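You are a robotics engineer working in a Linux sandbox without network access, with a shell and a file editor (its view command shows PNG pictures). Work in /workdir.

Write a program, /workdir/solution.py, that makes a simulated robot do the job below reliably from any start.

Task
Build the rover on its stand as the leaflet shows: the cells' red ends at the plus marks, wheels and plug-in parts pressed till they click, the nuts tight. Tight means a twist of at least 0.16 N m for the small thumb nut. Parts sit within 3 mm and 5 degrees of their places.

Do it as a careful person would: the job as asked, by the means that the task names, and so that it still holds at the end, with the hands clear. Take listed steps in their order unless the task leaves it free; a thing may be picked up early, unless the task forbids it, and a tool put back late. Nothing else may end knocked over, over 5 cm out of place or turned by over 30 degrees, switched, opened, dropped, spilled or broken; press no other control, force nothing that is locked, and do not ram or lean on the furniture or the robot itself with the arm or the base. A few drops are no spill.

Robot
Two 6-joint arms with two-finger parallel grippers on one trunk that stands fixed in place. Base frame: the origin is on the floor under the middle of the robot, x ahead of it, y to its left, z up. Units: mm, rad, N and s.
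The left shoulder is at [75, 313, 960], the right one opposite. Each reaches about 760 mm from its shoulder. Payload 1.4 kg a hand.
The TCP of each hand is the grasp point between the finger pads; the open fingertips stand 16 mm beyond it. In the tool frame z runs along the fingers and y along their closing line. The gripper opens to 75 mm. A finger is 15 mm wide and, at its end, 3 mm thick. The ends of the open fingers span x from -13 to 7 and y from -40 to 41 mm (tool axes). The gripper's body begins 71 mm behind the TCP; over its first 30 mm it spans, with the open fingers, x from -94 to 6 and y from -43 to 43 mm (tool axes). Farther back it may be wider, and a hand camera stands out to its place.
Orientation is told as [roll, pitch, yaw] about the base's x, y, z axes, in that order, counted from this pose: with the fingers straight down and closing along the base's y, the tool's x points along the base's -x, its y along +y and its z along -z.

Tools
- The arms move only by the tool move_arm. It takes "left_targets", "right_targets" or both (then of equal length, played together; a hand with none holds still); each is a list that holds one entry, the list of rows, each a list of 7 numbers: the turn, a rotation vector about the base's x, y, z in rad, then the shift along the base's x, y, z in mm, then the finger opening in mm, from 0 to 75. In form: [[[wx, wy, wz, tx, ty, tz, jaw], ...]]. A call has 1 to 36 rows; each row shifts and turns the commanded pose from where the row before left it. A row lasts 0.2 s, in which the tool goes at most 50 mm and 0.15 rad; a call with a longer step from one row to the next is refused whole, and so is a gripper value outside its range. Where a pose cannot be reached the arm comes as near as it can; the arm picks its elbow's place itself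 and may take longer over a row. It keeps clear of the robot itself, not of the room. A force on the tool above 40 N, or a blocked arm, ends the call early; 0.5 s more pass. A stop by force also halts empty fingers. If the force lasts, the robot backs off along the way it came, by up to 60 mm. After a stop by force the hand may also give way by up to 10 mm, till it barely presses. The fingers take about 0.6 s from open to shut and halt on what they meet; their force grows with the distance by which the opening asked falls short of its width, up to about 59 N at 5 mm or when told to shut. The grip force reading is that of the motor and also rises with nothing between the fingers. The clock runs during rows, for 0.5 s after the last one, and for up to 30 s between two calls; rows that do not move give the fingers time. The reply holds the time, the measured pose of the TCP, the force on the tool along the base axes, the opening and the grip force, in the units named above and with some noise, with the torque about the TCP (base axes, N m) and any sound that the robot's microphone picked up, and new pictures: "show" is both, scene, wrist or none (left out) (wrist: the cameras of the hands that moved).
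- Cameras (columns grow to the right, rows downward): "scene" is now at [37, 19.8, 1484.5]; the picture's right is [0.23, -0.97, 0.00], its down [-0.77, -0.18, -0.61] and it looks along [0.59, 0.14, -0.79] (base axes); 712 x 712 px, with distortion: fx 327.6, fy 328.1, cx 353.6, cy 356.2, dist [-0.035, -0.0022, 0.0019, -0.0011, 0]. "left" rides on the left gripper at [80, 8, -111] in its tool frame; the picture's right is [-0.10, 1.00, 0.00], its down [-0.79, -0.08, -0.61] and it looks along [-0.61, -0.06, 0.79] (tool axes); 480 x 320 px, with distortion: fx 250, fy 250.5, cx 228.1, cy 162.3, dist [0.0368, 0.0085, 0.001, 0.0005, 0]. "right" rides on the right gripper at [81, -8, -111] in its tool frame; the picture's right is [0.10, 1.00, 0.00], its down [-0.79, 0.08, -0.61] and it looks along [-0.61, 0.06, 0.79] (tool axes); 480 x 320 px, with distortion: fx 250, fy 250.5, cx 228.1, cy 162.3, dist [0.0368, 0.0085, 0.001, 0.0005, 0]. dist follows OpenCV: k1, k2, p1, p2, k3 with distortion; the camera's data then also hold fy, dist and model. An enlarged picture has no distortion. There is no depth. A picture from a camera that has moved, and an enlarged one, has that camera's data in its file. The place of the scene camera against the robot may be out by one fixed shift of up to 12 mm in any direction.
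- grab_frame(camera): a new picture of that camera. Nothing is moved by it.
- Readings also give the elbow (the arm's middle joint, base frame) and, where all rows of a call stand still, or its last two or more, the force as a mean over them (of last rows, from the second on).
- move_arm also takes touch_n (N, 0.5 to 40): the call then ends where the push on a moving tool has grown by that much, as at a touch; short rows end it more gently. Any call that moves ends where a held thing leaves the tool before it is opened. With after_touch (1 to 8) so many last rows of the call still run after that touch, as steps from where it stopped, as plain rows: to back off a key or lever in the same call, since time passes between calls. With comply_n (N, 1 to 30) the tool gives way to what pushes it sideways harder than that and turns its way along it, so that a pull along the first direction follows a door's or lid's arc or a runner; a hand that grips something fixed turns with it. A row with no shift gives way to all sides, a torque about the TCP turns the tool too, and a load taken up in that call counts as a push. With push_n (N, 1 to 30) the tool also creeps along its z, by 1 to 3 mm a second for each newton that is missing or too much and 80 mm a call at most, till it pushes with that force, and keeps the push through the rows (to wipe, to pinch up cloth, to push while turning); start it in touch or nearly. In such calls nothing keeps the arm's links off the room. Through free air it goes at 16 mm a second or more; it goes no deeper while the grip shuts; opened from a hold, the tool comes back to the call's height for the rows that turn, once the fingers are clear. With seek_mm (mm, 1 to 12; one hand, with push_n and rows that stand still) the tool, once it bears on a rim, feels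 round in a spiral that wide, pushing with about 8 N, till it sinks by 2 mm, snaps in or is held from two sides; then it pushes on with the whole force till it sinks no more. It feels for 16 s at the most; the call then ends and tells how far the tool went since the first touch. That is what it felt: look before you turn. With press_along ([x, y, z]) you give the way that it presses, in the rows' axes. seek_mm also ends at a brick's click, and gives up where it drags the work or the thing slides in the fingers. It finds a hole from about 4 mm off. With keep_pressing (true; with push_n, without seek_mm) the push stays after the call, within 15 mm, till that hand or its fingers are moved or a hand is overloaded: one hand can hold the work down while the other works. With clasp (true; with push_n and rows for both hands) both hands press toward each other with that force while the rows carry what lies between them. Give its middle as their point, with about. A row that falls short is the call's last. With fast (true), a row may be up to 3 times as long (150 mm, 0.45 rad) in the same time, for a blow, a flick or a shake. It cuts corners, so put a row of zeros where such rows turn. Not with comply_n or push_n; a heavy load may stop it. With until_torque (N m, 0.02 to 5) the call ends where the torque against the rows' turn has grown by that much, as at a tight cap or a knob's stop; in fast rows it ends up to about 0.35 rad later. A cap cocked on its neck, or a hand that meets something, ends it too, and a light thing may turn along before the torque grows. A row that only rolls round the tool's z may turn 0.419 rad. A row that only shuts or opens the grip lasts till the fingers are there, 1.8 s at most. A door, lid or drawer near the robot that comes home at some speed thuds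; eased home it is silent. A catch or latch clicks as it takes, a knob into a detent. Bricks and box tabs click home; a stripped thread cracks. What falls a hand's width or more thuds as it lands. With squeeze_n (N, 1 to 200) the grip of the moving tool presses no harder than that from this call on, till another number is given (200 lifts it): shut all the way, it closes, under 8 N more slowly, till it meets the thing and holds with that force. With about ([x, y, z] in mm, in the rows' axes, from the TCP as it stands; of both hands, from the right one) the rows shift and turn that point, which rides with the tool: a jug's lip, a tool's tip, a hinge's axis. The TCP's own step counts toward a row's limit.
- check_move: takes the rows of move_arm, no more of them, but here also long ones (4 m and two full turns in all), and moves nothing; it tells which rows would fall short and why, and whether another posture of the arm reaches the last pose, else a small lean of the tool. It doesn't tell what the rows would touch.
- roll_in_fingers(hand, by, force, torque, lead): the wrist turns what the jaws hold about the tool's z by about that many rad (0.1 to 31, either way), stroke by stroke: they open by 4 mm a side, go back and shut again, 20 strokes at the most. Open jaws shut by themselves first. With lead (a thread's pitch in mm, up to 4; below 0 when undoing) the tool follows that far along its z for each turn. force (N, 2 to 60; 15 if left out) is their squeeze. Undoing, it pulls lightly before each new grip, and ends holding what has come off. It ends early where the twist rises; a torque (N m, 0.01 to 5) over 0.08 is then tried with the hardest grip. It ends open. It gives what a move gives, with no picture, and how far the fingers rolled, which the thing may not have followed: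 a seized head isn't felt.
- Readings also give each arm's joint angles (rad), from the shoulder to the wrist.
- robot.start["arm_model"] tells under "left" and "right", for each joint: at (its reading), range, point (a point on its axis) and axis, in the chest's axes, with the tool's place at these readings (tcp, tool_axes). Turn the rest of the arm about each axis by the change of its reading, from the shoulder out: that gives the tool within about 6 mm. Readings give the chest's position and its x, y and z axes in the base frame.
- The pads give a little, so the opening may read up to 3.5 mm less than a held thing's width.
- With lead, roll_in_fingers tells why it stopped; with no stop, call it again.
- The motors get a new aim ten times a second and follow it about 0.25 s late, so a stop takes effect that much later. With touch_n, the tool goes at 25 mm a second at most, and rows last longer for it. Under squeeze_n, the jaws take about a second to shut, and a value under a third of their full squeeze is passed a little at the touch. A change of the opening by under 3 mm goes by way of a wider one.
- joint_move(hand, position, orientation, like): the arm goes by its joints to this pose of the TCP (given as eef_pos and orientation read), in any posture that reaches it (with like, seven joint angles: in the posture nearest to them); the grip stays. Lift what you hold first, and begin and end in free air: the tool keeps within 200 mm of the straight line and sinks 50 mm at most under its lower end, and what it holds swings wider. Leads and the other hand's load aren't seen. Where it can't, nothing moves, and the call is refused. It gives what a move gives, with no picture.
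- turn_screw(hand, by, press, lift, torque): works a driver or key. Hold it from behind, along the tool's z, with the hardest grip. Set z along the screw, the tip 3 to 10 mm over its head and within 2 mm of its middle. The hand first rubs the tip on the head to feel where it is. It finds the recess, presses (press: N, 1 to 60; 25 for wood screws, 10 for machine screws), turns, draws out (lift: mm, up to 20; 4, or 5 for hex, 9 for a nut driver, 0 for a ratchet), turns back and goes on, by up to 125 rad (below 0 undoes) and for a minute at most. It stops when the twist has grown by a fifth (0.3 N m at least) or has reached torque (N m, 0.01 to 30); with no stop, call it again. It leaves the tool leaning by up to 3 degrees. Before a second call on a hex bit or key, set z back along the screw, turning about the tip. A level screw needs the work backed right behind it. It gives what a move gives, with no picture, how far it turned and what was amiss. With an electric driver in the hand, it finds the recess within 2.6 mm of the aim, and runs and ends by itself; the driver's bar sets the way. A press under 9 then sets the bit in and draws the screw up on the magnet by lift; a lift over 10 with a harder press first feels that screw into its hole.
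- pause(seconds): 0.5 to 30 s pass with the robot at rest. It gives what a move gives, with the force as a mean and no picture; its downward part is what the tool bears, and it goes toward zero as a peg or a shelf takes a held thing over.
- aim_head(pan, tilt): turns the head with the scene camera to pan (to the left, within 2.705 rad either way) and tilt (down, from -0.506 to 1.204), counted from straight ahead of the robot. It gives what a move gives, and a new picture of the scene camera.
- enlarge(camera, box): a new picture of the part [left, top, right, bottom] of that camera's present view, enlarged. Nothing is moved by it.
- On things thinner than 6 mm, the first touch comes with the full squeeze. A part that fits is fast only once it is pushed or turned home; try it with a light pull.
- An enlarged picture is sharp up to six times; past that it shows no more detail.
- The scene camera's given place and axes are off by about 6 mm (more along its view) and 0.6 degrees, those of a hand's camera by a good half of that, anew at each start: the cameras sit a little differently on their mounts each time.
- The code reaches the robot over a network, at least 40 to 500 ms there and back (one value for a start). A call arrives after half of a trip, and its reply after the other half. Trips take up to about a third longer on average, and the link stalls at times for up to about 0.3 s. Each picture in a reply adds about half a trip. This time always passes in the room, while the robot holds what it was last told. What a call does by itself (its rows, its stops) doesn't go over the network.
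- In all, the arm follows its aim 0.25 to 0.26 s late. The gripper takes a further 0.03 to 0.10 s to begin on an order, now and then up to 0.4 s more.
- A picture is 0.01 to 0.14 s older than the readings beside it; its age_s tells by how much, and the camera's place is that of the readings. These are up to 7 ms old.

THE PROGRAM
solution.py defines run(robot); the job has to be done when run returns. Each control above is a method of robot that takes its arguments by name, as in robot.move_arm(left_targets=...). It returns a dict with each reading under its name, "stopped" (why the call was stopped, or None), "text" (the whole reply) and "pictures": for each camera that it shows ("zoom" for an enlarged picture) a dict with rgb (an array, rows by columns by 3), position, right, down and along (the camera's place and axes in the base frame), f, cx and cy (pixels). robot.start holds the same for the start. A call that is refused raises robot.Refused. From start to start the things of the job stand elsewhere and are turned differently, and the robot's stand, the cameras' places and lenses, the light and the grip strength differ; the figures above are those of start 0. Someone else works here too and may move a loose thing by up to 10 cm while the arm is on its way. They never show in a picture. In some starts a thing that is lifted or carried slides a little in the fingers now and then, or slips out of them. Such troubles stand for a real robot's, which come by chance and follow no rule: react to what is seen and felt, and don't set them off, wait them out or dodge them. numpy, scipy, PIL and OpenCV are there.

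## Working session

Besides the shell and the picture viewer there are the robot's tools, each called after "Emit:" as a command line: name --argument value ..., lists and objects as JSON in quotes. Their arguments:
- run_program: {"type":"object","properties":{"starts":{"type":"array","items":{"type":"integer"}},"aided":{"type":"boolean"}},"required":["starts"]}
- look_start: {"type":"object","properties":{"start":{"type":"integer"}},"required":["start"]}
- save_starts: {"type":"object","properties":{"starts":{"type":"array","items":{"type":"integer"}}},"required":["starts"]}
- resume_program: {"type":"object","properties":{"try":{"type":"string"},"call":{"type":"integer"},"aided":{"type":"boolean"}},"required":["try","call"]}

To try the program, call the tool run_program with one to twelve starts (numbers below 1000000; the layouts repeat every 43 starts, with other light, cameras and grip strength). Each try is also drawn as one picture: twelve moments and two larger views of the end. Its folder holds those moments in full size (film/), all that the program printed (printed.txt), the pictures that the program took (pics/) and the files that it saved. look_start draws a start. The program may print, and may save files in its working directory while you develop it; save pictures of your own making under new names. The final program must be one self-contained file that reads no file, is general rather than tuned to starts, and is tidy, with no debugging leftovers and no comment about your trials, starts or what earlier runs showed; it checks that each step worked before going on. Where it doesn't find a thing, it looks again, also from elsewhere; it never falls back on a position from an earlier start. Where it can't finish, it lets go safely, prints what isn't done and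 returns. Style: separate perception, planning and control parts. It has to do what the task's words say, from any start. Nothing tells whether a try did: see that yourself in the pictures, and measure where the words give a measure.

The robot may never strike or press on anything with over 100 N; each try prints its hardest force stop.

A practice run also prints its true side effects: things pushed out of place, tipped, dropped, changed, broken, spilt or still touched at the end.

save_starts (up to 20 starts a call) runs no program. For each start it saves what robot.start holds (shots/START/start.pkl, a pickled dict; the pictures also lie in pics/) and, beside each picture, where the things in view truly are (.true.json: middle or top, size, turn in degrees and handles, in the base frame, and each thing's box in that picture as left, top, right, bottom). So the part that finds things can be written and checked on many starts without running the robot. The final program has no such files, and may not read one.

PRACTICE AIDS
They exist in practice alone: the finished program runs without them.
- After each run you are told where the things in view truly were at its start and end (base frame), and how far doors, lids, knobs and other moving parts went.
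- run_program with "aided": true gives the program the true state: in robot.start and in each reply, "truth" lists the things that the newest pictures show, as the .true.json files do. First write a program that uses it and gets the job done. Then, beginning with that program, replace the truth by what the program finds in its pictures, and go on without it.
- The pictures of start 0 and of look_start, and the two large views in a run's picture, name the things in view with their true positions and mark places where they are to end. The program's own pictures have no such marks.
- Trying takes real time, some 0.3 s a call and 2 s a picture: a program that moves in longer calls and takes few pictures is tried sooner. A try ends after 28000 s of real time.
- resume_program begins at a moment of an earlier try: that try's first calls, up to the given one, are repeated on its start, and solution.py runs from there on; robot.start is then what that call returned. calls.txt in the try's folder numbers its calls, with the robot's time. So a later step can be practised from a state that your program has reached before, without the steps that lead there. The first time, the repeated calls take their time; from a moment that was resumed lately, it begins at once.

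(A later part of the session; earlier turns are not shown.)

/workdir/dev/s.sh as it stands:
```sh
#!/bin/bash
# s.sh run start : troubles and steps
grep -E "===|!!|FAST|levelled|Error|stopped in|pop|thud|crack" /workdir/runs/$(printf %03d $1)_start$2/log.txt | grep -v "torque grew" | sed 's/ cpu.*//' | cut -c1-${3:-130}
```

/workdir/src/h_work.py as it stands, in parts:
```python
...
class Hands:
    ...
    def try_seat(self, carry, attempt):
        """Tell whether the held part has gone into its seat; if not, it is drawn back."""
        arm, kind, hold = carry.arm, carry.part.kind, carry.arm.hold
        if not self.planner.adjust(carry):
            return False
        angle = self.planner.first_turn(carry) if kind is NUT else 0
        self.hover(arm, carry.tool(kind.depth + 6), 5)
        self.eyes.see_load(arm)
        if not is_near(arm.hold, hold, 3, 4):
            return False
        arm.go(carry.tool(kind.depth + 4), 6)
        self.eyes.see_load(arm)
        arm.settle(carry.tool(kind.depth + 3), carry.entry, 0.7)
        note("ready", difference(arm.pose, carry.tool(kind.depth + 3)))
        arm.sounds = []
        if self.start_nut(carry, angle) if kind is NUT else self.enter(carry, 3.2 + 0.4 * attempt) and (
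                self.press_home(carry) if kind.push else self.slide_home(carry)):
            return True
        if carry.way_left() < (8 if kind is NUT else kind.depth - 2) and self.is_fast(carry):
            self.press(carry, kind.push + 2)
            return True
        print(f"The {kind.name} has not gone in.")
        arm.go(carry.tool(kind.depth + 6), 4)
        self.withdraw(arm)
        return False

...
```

```bash
cd /workdir; for s in 2 7 8 19; do echo "---- $s"; dev/s.sh 20 $s | tr '\n' ';' | sed 's/===//g; s/ OK t//g; s/has not gone in/NGI/g'; echo; done; grep -h "=== end" runs/020_start*/log.txt
```

```text
---- 2
11  surveyed t 3;28  prepared t 41;57  rear cell 79;89  front cell 126;143  line sensor 201;174  caster 247;206  left motor 290;237  right motor 329;268  left wheel 369;300  right wheel 410;335 !! The spacer NGI.;357  rear spacer 506;388  left spacer 550;421  right spacer 599;453  deck 638;546  rear nut 890;650  left nut 1239;   [719 move_arm {'until_torque': 0.2}] stopped in row 16 (right hand): the held thing left the tool;723 !! right nut: the fingers have lost the nut;796  right nut 1797;832  beacon 1849;859  distance sensor 1884;886  control module 1926;887  end t 1932;
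---- 7
11  surveyed t 7;28  prepared t 64;52 !! The cell NGI.;64 !! The cell NGI.;78 !! The cell NGI.;95  rear cell 197;123  front cell 248;150  line sensor 295;182  caster 369;237  left motor 461;269  right motor 514;303  left wheel 578;331  right wheel 631;359 !! The spacer NGI.;373 !! The spacer NGI.;387 !! The spacer NGI.;409 !! The spacer NGI.;446 !! The spacer NGI.;460 !! The spacer NGI.;480  rear spacer 913;512  left spacer 976;547  right spacer 1048;567 !! deck: the right hand's camera does not make out the bench;   [571 move_arm {'touch_n': 5}] stopped in row 9 (right hand): touch;619  deck 1182;739  rear nut 1525;841  left nut 1844;928  right nut 2124;959  beacon 2178;1010  distance sensor 2280;1038  control module 2334;1039  end t 2342;
---- 8
13  surveyed t 6;30  prepared t 48;65  rear cell 101;97  front cell 144;127  line sensor 190;154  caster 228;187 !! The motor NGI.;208  left motor 310;237  right motor 353;270  left wheel 397;303  right wheel 449;334  rear spacer 501;368  left spacer 551;413 !! The spacer NGI.;434 !! The spacer NGI.;480  right spacer 718;512  deck 758;627  rear nut 1071;708  left nut 1296;786  right nut 1523;820  beacon 1600;848  distance sensor 1645;877  control module 1689;878  end t 1695;
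---- 19
11  surveyed t 6;28  prepared t 51;58  rear cell 97;83 !! The cell NGI.;98  front cell 164;128  line sensor 212;159  caster 266;217  left motor 353;247  right motor 395;277  left wheel 439;308  right wheel 492;341  rear spacer 549;370  left spacer 597;404  right spacer 658;436  deck 704;467 FAST 5.92 6.16;   [545 move_arm {'until_torque': 0.2}] stopped in row 12 (right hand): the held thing left the tool;549 !! rear nut: the fingers have lost the nut;567  rear nut 1036;667  left nut 1312;   [750 move_arm {'until_torque': 0.2}] stopped in row 9 (right hand): the held thing left the tool;754 !! right nut: the fingers have lost the nut;784  right nut 1636;815  beacon 1680;846  distance sensor 1726;875  control module 1773;876  end t 1780;
1481 === end t 2442 cpu 489 real 6526
328 === end t 457 cpu 134 real 968
1005 === end t 1936 cpu 481 real 3826
1259 === end t 2244 cpu 461 real 5401
1201 === end t 2100 cpu 421 real 5242
876 === end t 1780 cpu 242 real 4618
887 === end t 1932 cpu 241 real 5231
102 === end t 175 cpu 73 real 436
87 === end t 169 cpu 68 real 398
288 === end t 433 cpu 160 real 951
1039 === end t 2342 cpu 315 real 5546
878 === end t 1695 cpu 245 real 4447
```

```bash
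cd /workdir; ls; wc -l src/*.py; cat dev/use.sh; cat dev/s.sh; cat dev/p.sh; cat dev/ed.py
```

```text
dev
pics
runs
shots
solution.py
src
start0
tmp
   155 src/a_geometry.py
   224 src/b_models.py
   335 src/c_vision.py
   415 src/d_bench.py
   289 src/e_arm.py
   192 src/f_eyes.py
   471 src/g_plan.py
   416 src/h_work.py
  2497 total
#!/bin/bash
# usage: use.sh 'python expression in s giving the steps' [real seconds]
cat > /workdir/solution.py <<EOT
import os; os.environ['OMP_NUM_THREADS']=os.environ['OPENBLAS_NUM_THREADS']='1'
import sys; sys.path[:0]=['/workdir/dev','/workdir/src']
import rig
def run(robot):
    s=int(os.getcwd().split('start')[-1].split('/')[0].split('_')[0])
    rig.drive(robot,$1,${2:-1e9})
EOT
#!/bin/bash
# s.sh run start : troubles and steps
grep -E "===|!!|FAST|levelled|Error|stopped in|pop|thud|crack" /workdir/runs/$(printf %03d $1)_start$2/log.txt | grep -v "torque grew" | sed 's/ cpu.*//' | cut -c1-${3:-130}
#!/bin/bash
# p.sh run start from to : log lines without good looks
awk -v a=$3 -v b=$4 '{n=$1; gsub(/\[/,"",n); if (n+0>=a && n+0<=b) print}' /workdir/runs/$(printf %03d $1)_start$2/log.txt | grep -v "  look [lr]" | cut -c1-${5:-160}
B,C,D,E,F,G,H=[f'/workdir/src/{n}.py' for n in('b_models','c_vision','d_bench','e_arm','f_eyes','g_plan','h_work')]
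def sub(f,a,b,n=1):
    s=open(f).read(); assert s.count(a)>=1,(f,a)
    if n==1: assert s.count(a)==1,(f,a,s.count(a))
    open(f,'w').write(s.replace(a,b))
def cut(f,a,b,new=''):
    s=open(f).read(); i=s.index(a); j=s.index(b,i); open(f,'w').write(s[:i]+new+s[j:])
```

```bash
cd /workdir; cat src/h_work.py
```

```text
from g_plan import *


# ======================================================================
# Control: taking, placing, pressing and screwing
# ======================================================================

class Hands:
    """Carries out the planner's moves, one arm at a time, and checks each by sight, feel or sound."""

    SQUEEZE, TRIES = 40, 4
    NUT_REST, PITCH = 5.2, 0.8

    def __init__(self, eyes, planner):
        self.eyes, self.planner, self.bench, self.busy = eyes, planner, eyes.bench, None

    def use(self, arm):
        """Give the bench to one arm, or to none."""
        if self.busy not in (None, arm):
            self.travel(self.busy, parking(self.busy))
        self.busy = arm

    def travel(self, arm, joints):
        arm.move(route(arm, joints, Terrain(self.bench, [arm.load])))

    def hover(self, arm, tool, rise):
        self.travel(arm, arm.calibration.joints(above(arm, tool, Terrain(self.bench, [arm.load]), rise)))

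    def withdraw(self, arm):
        """Draw the hand up till it stands clear."""
        out = shifted(arm.pose, 20 * (way_out if arm.load is None else way_up)(arm.pose))
        arm.follow(arm.line(out, 5) + arm.line(above(arm, out, Terrain(self.bench, [arm.load]), 0), 15, out))

    def calibrate(self, arm):
        """Learn where the camera sits on the hand and how the joints err."""
        self.use(arm)
        doubt = spread(0.35, 3)
        for joints, opening in self.planner.practice_postures(arm):
            arm.jaw = opening
            arm.follow(route(arm, joints, Terrain(self.bench)), rest=1)
            if opening > 40:
                doubt = self.eyes.find_mount(arm, doubt)
            self.eyes.look(arm)

    def check_reach(self, arm, tool, way):
        """Shun a pose if the robot's own body may be in the way there or on the way in."""
        tool = shifted(tool, -4 * X)
        if not arm.can_reach([shifted(tool, way + 25 * Z), shifted(tool, way), tool]):
            arm.shunned.append((tool, 8.0))
            raise Trouble("the robot's body is in the way")

    def visit(self, carry):
        """Bring the open hand over the part that it is to take, and see how that lies."""
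        arm, tool = carry.arm, carry.start @ carry.grasp
        self.use(arm)
        self.check_reach(arm, tool, 25 * way_out(tool))
        self.check_reach(arm, carry.goal @ carry.grasp, (carry.part.kind.depth + 6) * carry.entry)
        carry.part.pose, arm.jaw = carry.start, carry.opening
        self.hover(arm, shifted(tool, 25 * way_out(tool)), 10)
        self.eyes.locate(arm, carry.part)

    def straddle(self, arm, part, grasp, see):
        """Lower the open fingers round a part; see is the way to look at it from close by."""
        tool = part.pose @ grasp
        out = way_out(tool)
        rise = 4 + np.max((apply(part.pose, part.shape.points) - apply(tool, 16 * Z)) @ out)
        arm.go(shifted(tool, rise * out), 8)
        see(arm, part)
        if not is_near(part.pose @ grasp, tool, 8, 15):
            raise Trouble(f"the {part.kind.name} has been moved")
        tool = part.pose @ grasp
        arm.settle(shifted(tool, rise * out), out, 1.5)
        arm.go(tool, 4, free=False)
        note("down", difference(arm.pose, tool))
        if not is_near(arm.pose, tool, 5.5, 3):
            arm.shunned.append((tool, 1.0))
            raise Trouble(f"the fingers do not get round the {part.kind.name}")
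        arm.take_stock()
        arm.settle(tool, 0 * out, 1.4, 2)

    def take(self, carry):
        arm, part = carry.arm, carry.part
        self.straddle(arm, part, carry.grasp, self.eyes.locate)
        before = arm.pose
        arm.grip(0, self.SQUEEZE, rest=2)
        note("shut", arm.width, carry.width, difference(arm.pose, part.pose @ carry.grasp), difference(arm.pose, before))
        if not -3.5 < arm.width - carry.width < 2.5:
            arm.shunned.append((before, 1.0))
            arm.grip(carry.opening, rest=1)
            part.rough = True
            raise Trouble(f"the fingers have not shut on the {part.kind.name} as they should")
        closing = arm.pose[:3, 1]
        part.pose = shifted(part.pose, closing * (closing @ (arm.pose @ inverse(carry.grasp) - part.pose)[:3, 3]))
        self.eyes.see_grasped(arm, part)
        self.withdraw(arm)

    def deliver(self, carry):
        """Bring the held part into its seat; if it is not bound there or does not go in, rest it on the bench."""
        arm = carry.arm
        if carry.seat:
            if any(self.try_seat(carry, attempt) for attempt in range(self.TRIES)):
                return self.release(carry)
            arm.shunned.append((carry.goal @ carry.grasp, 1.5))
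        if (carry.seat or not self.planner.adjust(carry)) and not self.planner.set_down(carry):
            raise Trouble(f"no place is found for the {carry.part.kind.name}")
        self.hover(arm, carry.tool(10), 5)
        self.eyes.see_load(arm)
        arm.go(carry.tool(5), 6)
        arm.settle(carry.tool(5), Z, 2)
        arm.go(carry.tool(-3), 2, rest=1, free=False)
        self.release(carry)

    def try_seat(self, carry, attempt):
        """Tell whether the held part has gone into its seat; if not, it is drawn back."""
        arm, kind, hold = carry.arm, carry.part.kind, carry.arm.hold
        if not self.planner.adjust(carry):
            return False
        angle = self.planner.first_turn(carry) if kind is NUT else 0
        self.hover(arm, carry.tool(kind.depth + 6), 5)
        self.eyes.see_load(arm)
        if not is_near(arm.hold, hold, 3, 4):
            return False
        arm.go(carry.tool(kind.depth + 4), 6)
        self.eyes.see_load(arm)
        arm.settle(carry.tool(kind.depth + 3), carry.entry, 0.7)
        note("ready", difference(arm.pose, carry.tool(kind.depth + 3)))
        arm.sounds = []
        if self.start_nut(carry, angle) if kind is NUT else self.enter(carry, 3.2 + 0.4 * attempt) and (
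                self.press_home(carry) if kind.push else self.slide_home(carry)):
            return True
        if carry.way_left() < (8 if kind is NUT else kind.depth - 2) and self.is_fast(carry):
            self.press(carry, kind.push + 2)
            return True
        print(f"The {kind.name} has not gone in.")
        arm.go(carry.tool(kind.depth + 6), 4)
        self.withdraw(arm)
        return False

    def is_fast(self, carry):
        """Tell whether the part stands up to a short pull; a longer one would lift the chassis off its stand."""
        arm, way = carry.arm, carry.way_left()
        for pull in (7, 15) if way > 1.5 else (7,):
            arm.go(carry.tool(way + pull), 2, rest=1, free=False)
            if self.eyes.look(arm).sure and carry.way_left() > way + 2:
                return False
        note("FAST", way, carry.way_left())
        return True

    def lean(self, carry, way):
        """Bring the part to some way short of its goal and let it bear lightly on whatever stops it."""
        arm, force = carry.arm, carry.gentle_force()
        arm.move(arm.line(carry.tool(way), 2) + [carry.bearing(way, force * k / 3) for k in (1, 2, 3)], rest=1, free=False)
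        note("probe", force, difference(arm.pose, carry.tool(0)), carry.part.kind.depth)

    def feel(self, carry, way, radius):
        """Rub the part round in a spiral while it bears lightly on whatever stops it."""
        force, twist = carry.gentle_force(), 0.015 * (carry.part.kind is DECK)
        spiral = [carry.bearing(way, force, radius * (k + 4) / 28 * np.array([np.cos(k * np.pi / 4), np.sin(k * np.pi / 4)]),
                                twist * np.sin(k / 2)) for k in range(25)]
        carry.arm.move(spiral + [carry.bearing(way, force)] * 2, rest=1, free=False)
        note("felt", difference(carry.arm.pose, carry.tool(0)))

    def enter(self, carry, radius):
        """Find the mouth of the seat; tell whether the part is in it, unless the seat is too shallow to tell."""
        depth = carry.part.kind.depth
        self.lean(carry, depth - 2)
        if carry.way_left() > depth - 4.5:
            self.feel(carry, depth - 2, radius)
        return carry.way_left() < depth - 4.5 or depth < 8 and carry.part.kind.push > 0

    def slide_home(self, carry):
        arm = carry.arm
        arm.go(carry.tool(-3), 3, rest=1, free=False)
        for again in (True, False):
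            self.eyes.see_load(arm)
            note("seen", difference(carry.part.pose, carry.goal))
            if is_near(carry.part.pose, carry.goal, 4 if carry.part.kind is SPACER else 2.5, 3.5):
                return True
            if again:
                self.feel(carry, -2, 2)
                arm.go(carry.tool(-2), 3, free=False)
        return False

    def press(self, carry, force):
        """Push the part straight toward its seat with some force; tell whether it has clicked."""
        arm, way = carry.arm, max(carry.way_left(), 0)
        rising = [carry.bearing(way * (1 - share), force * share) for share in np.linspace(0.2, 1, 9)]
        arm.follow(rising + rising[-1:] * 3 + [carry.bearing(0, force * share) for share in (0.6, 0.3, 0.1, 0)], free=False)
        note("pushed", force, difference(arm.pose, carry.tool(0)))
        return [s for s in arm.sounds if s in ("snap", "pop")][-1:] == ["snap"]

    def press_home(self, carry):
        force = carry.part.kind.push
        for more in (0, 5, 10):
            if more:
                self.feel(carry, carry.way_left() - 2, 3.2)
            if self.press(carry, force + more):
                return True
        return False

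    def start_nut(self, carry, angle):
        """Set the nut on its post and give it a first turn."""
        arm, way = carry.arm, self.NUT_REST - 1
        self.lean(carry, way)
        self.feel(carry, way, 2)
        turns = np.linspace(0, -angle, int(angle / 0.14) + 2)[1:]
        arm.move([carry.bearing(way, carry.gentle_force(), spin=a) for a in turns] + [carry.bearing(way, 0, spin=-angle)], free=False)
        carry.goal = nudged(carry.goal, np.r_[-angle * Z, 0 * Z])
        self.eyes.see_load(arm)
        note("seen", difference(carry.part.pose, carry.goal))
        return is_near(spun_like(NUT, carry.part.pose, carry.goal), shifted(carry.goal, (self.NUT_REST - 0.6) * Z), 2.2, 6)

    def release(self, carry):
        arm, part = carry.arm, carry.part
        screwed = part.kind is NUT and carry.seat is not None
        part.pose, part.seat, part.level, arm.load = shifted(carry.goal, screwed * self.NUT_REST * Z), carry.seat, True, None
        arm.sounds = []
        arm.grip(carry.release, rest=1)
        self.withdraw(arm)
        seen = self.eyes.see_left(arm, part)
        if part.seat and part.kind is WHEEL and not seen:
            self.level_wheel(carry)
        if "pop" in arm.sounds or not (seen or screwed or part.seat and part.kind.push):
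            part.seat, part.rough = None, True
            raise Trouble(f"the {part.kind.name} has not stayed where it was put")

    def level_wheel(self, carry):
        """Draw a mounted wheel gently outward, so that its motor drops back if it has ridden up in its bay."""
        arm = carry.arm
        arm.go(shifted(carry.tool(0), 30 * Z), 8)
        arm.settle(shifted(carry.tool(0), 30 * Z), Z, 1.5)
        arm.go(carry.tool(0), 4, free=False)
        arm.grip(0, 15, rest=2)
        arm.move([carry.bearing(0, -force) for force in (1, 2, 3, 3, 2, 1, 0)], rest=1, free=False)
        arm.grip(carry.release, rest=1)
        self.withdraw(arm)
        note("levelled", self.eyes.see_left(arm, carry.part))

    def put_back(self, carry):
        """Rest whatever the fingers hold, by feel alone, where it was taken."""
        arm, tool = carry.arm, carry.start @ carry.grasp
        try:
            self.withdraw(arm)
            self.hover(arm, tool, 30)
        except (Trouble, Slip):
            tool = shifted(arm.pose, (self.bench.level - arm.pose[2, 3]) * Z)
        arm.load = None
        arm.follow(arm.line(shifted(tool, -5 * Z), 4), free=False, touch_n=5)
        arm.grip(arm.width + 10, rest=1)

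    def recover(self, carry):
        """Leave the busy hand empty and clear of the bench."""
        arm = self.busy
        if arm is None:
            return
        if arm.load is not None:
            part, arm.load = arm.load, None
            arm.grip(0, self.SQUEEZE, rest=3)
            if arm.width > 3:
                arm.load, arm.held_width = part, arm.width
                self.put_back(carry)
            self.bench.lose(part)
        elif arm.jaw == 0 and arm.width > 1:
            arm.grip(arm.width + 9, rest=1)
        if Terrain(self.bench).headroom(apply(arm.pose, carried_points(arm))) < 15:
            self.withdraw(arm)

    def tighten(self, nut):
        """Turn a nut down, stroke by stroke, till it twice stands up to a firm twist."""
        stroke = self.planner.stroke(nut)
        arm, turned, stops = stroke.arm, 0.0, 0
        note("stroke", arm.name, stroke.cost, np.degrees(stroke.angle), np.degrees(np.arccos(-stroke.tool(0, 0)[2, 2])))
        self.use(arm)
        nut.pose, arm.jaw = shifted(stroke.start, stroke.height(nut) * Z), stroke.OPENING
        self.hover(arm, stroke.tool(0, 25), 0)
        self.eyes.see_nut(arm, nut)
        self.straddle(arm, nut, stroke.grasp, self.eyes.see_nut)
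        for count in itertools.count(1):
            firm = stops > 0 or turned > 18 * np.pi
            push = 0 if stroke.height(nut) < 3.5 else 1.5 if turned < 4 * np.pi else 4
            angle, stopped = self.turn_nut(stroke, nut, firm, push)
            turned, stops = turned + angle, stops + 1 if stopped else 0
            if stops == 3 or turned > 24 * np.pi:
                break
            if count % 4 == 0:
                self.eyes.see_nut(arm, nut)
            arm.settle(stroke.tool(0, stroke.height(nut)), 0 * Z, 2.5, 2)
        self.withdraw(arm)
        self.eyes.see_nut(arm, nut)
        if stops < 3 or stroke.height(nut) > 1.8:
            arm.shunned.append((stroke.tool(0, 0), 1.5))
            raise Trouble("the nut has not come down tight")

    def turn_nut(self, stroke, nut, firm, push):
        """One stroke there and back; returns the angle turned and whether the twist has stopped it."""
        arm, height = stroke.arm, stroke.height(nut)
        angle, pace, squeeze, torque = (min(stroke.angle, 1.2), 0.04, 45, 0.3) if firm else (stroke.angle, 0.14, 20, 0.2)
        lower = max(height - self.PITCH * angle / (2 * np.pi), 0)
        path = stroke.path((0, angle), (height, lower), pace, push) + [arm.calibration.joints(stroke.tool(angle, lower))]
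        arm.jaw = 0
        stopped = not arm.follow(path, pause=1, free=False, squeeze_n=squeeze, until_torque=torque)
        reached = -difference(arm.pose, stroke.tool(0, height))[2]
        note("turned", firm, arm.width, np.degrees(reached), difference(arm.pose, stroke.tool(reached, lower)), stroke.drift)
        if arm.width < 15:
            self.withdraw(arm)
            arm.grip(stroke.OPENING, rest=1)
            if not self.eyes.see_nut(arm, nut):
                self.bench.lose(nut)
            raise Trouble("the fingers have lost the nut")
        if stopped and "torque" not in arm.halt:
            arm.shunned.append((stroke.tool(reached, 0), 1.5))
            raise Trouble(f"the hand was stopped at the nut: {arm.halt}")
        if not stopped and not firm:
            stroke.drift[:2] += 0.4 * difference(arm.pose, stroke.tool(reached, lower))[3:5]
        nut.pose, arm.jaw = shifted(stroke.start, (height if stopped else lower) * Z), stroke.OPENING
        arm.move(stroke.path((reached, 0), (stroke.height(nut),) * 2, 0.14), pause=1, squeeze_n=200)
        return reached, stopped


# ======================================================================
# The job
# ======================================================================

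class Builder:
    """Goes through the leaflet's steps, and tries again when one has not worked."""

    ATTEMPTS = 14

    def __init__(self, robot):
        self.arms = [Arm(robot, "left"), Arm(robot, "right")]
        for arm in self.arms:
            arm.follow(arm.sweep(parking(arm)))
        self.eyes = Eyes(robot)
        self.bench = self.eyes.bench
        self.planner = Planner(self.bench, self.arms)
        self.hands = Hands(self.eyes, self.planner)
        self.mishaps = (Trouble, Slip, robot.Refused, np.linalg.LinAlgError)
        self.carry = None

    def prepare(self):
        for arm in reversed(self.arms):
            self.hands.calibrate(arm)
        self.scan(self.bench.chassis.pose[:3, 3] + 100 * X)

    def scan(self, near, kind=None):
        """Look over the bench with the hands' cameras till it lacks no part, or none of one kind."""
        for arm, tool in self.planner.lookouts(near):
            if not any(kind in (None, k) for k in self.bench.lacking()):
                return
            self.hands.use(arm)
            arm.jaw = WIDEST_JAW
            with contextlib.suppress(Trouble):
                self.hands.travel(arm, arm.calibration.joints(tool))
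                self.eyes.scan(arm)

    def find(self, kind):
        """Look for the parts of some kind that have got lost; one at least has to be known."""
        if kind not in self.bench.lacking():
            return
        near = self.carry.part.middle if self.carry else self.bench.chassis.pose[:3, 3]
        self.hands.use(None)
        self.eyes.review()
        self.scan(near, kind)
        if not self.bench.loose(kind):
            self.bench.refuted = []
            raise Trouble(f"the {kind.name} is nowhere to be seen")

    def bring(self, seat):
        """Carry a part to a seat, or one stage nearer to it."""
        self.find(seat.kind)
        carry = self.carry = self.planner.next_carry(seat)
        note("carry", seat.name, carry)
        self.hands.visit(carry)
        if self.planner.in_place(carry.part, seat):
            carry.part.seat = seat
        elif self.planner.confirm(carry):
            self.hands.take(carry)
            self.hands.deliver(carry)

    def mount(self, seat):
        """Tell whether a step has been done."""
        for _ in range(self.ATTEMPTS):
            try:
                if self.bench.mounted(seat) is None:
                    self.bring(seat)
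                if self.bench.mounted(seat) is not None:
                    if seat.kind is NUT:
                        self.hands.tighten(self.bench.mounted(seat))
                    return True
            except self.mishaps as mishap:
                print(f"{seat.name}: {mishap}")
                if self.carry:
                    self.carry.shun(0.5)
                with contextlib.suppress(*self.mishaps):
                    self.hands.recover(self.carry)
        return False

    def stand_clear(self):
        for _ in range(3):
            with contextlib.suppress(*self.mishaps):
                self.hands.recover(self.carry)
                return self.hands.use(None)
            self.hands.withdraw(self.hands.busy)


def run(robot):
    left = list(STEPS)
    try:
        builder = Builder(robot)
        builder.prepare()
        while left and builder.mount(left[0]):
            left.pop(0)
        builder.stand_clear()
    except Trouble as trouble:
        print(f"Stopped: {trouble}.")
    print("Not done: " + ", ".join(seat.name for seat in left) + "." if left else "The rover is built.")
```

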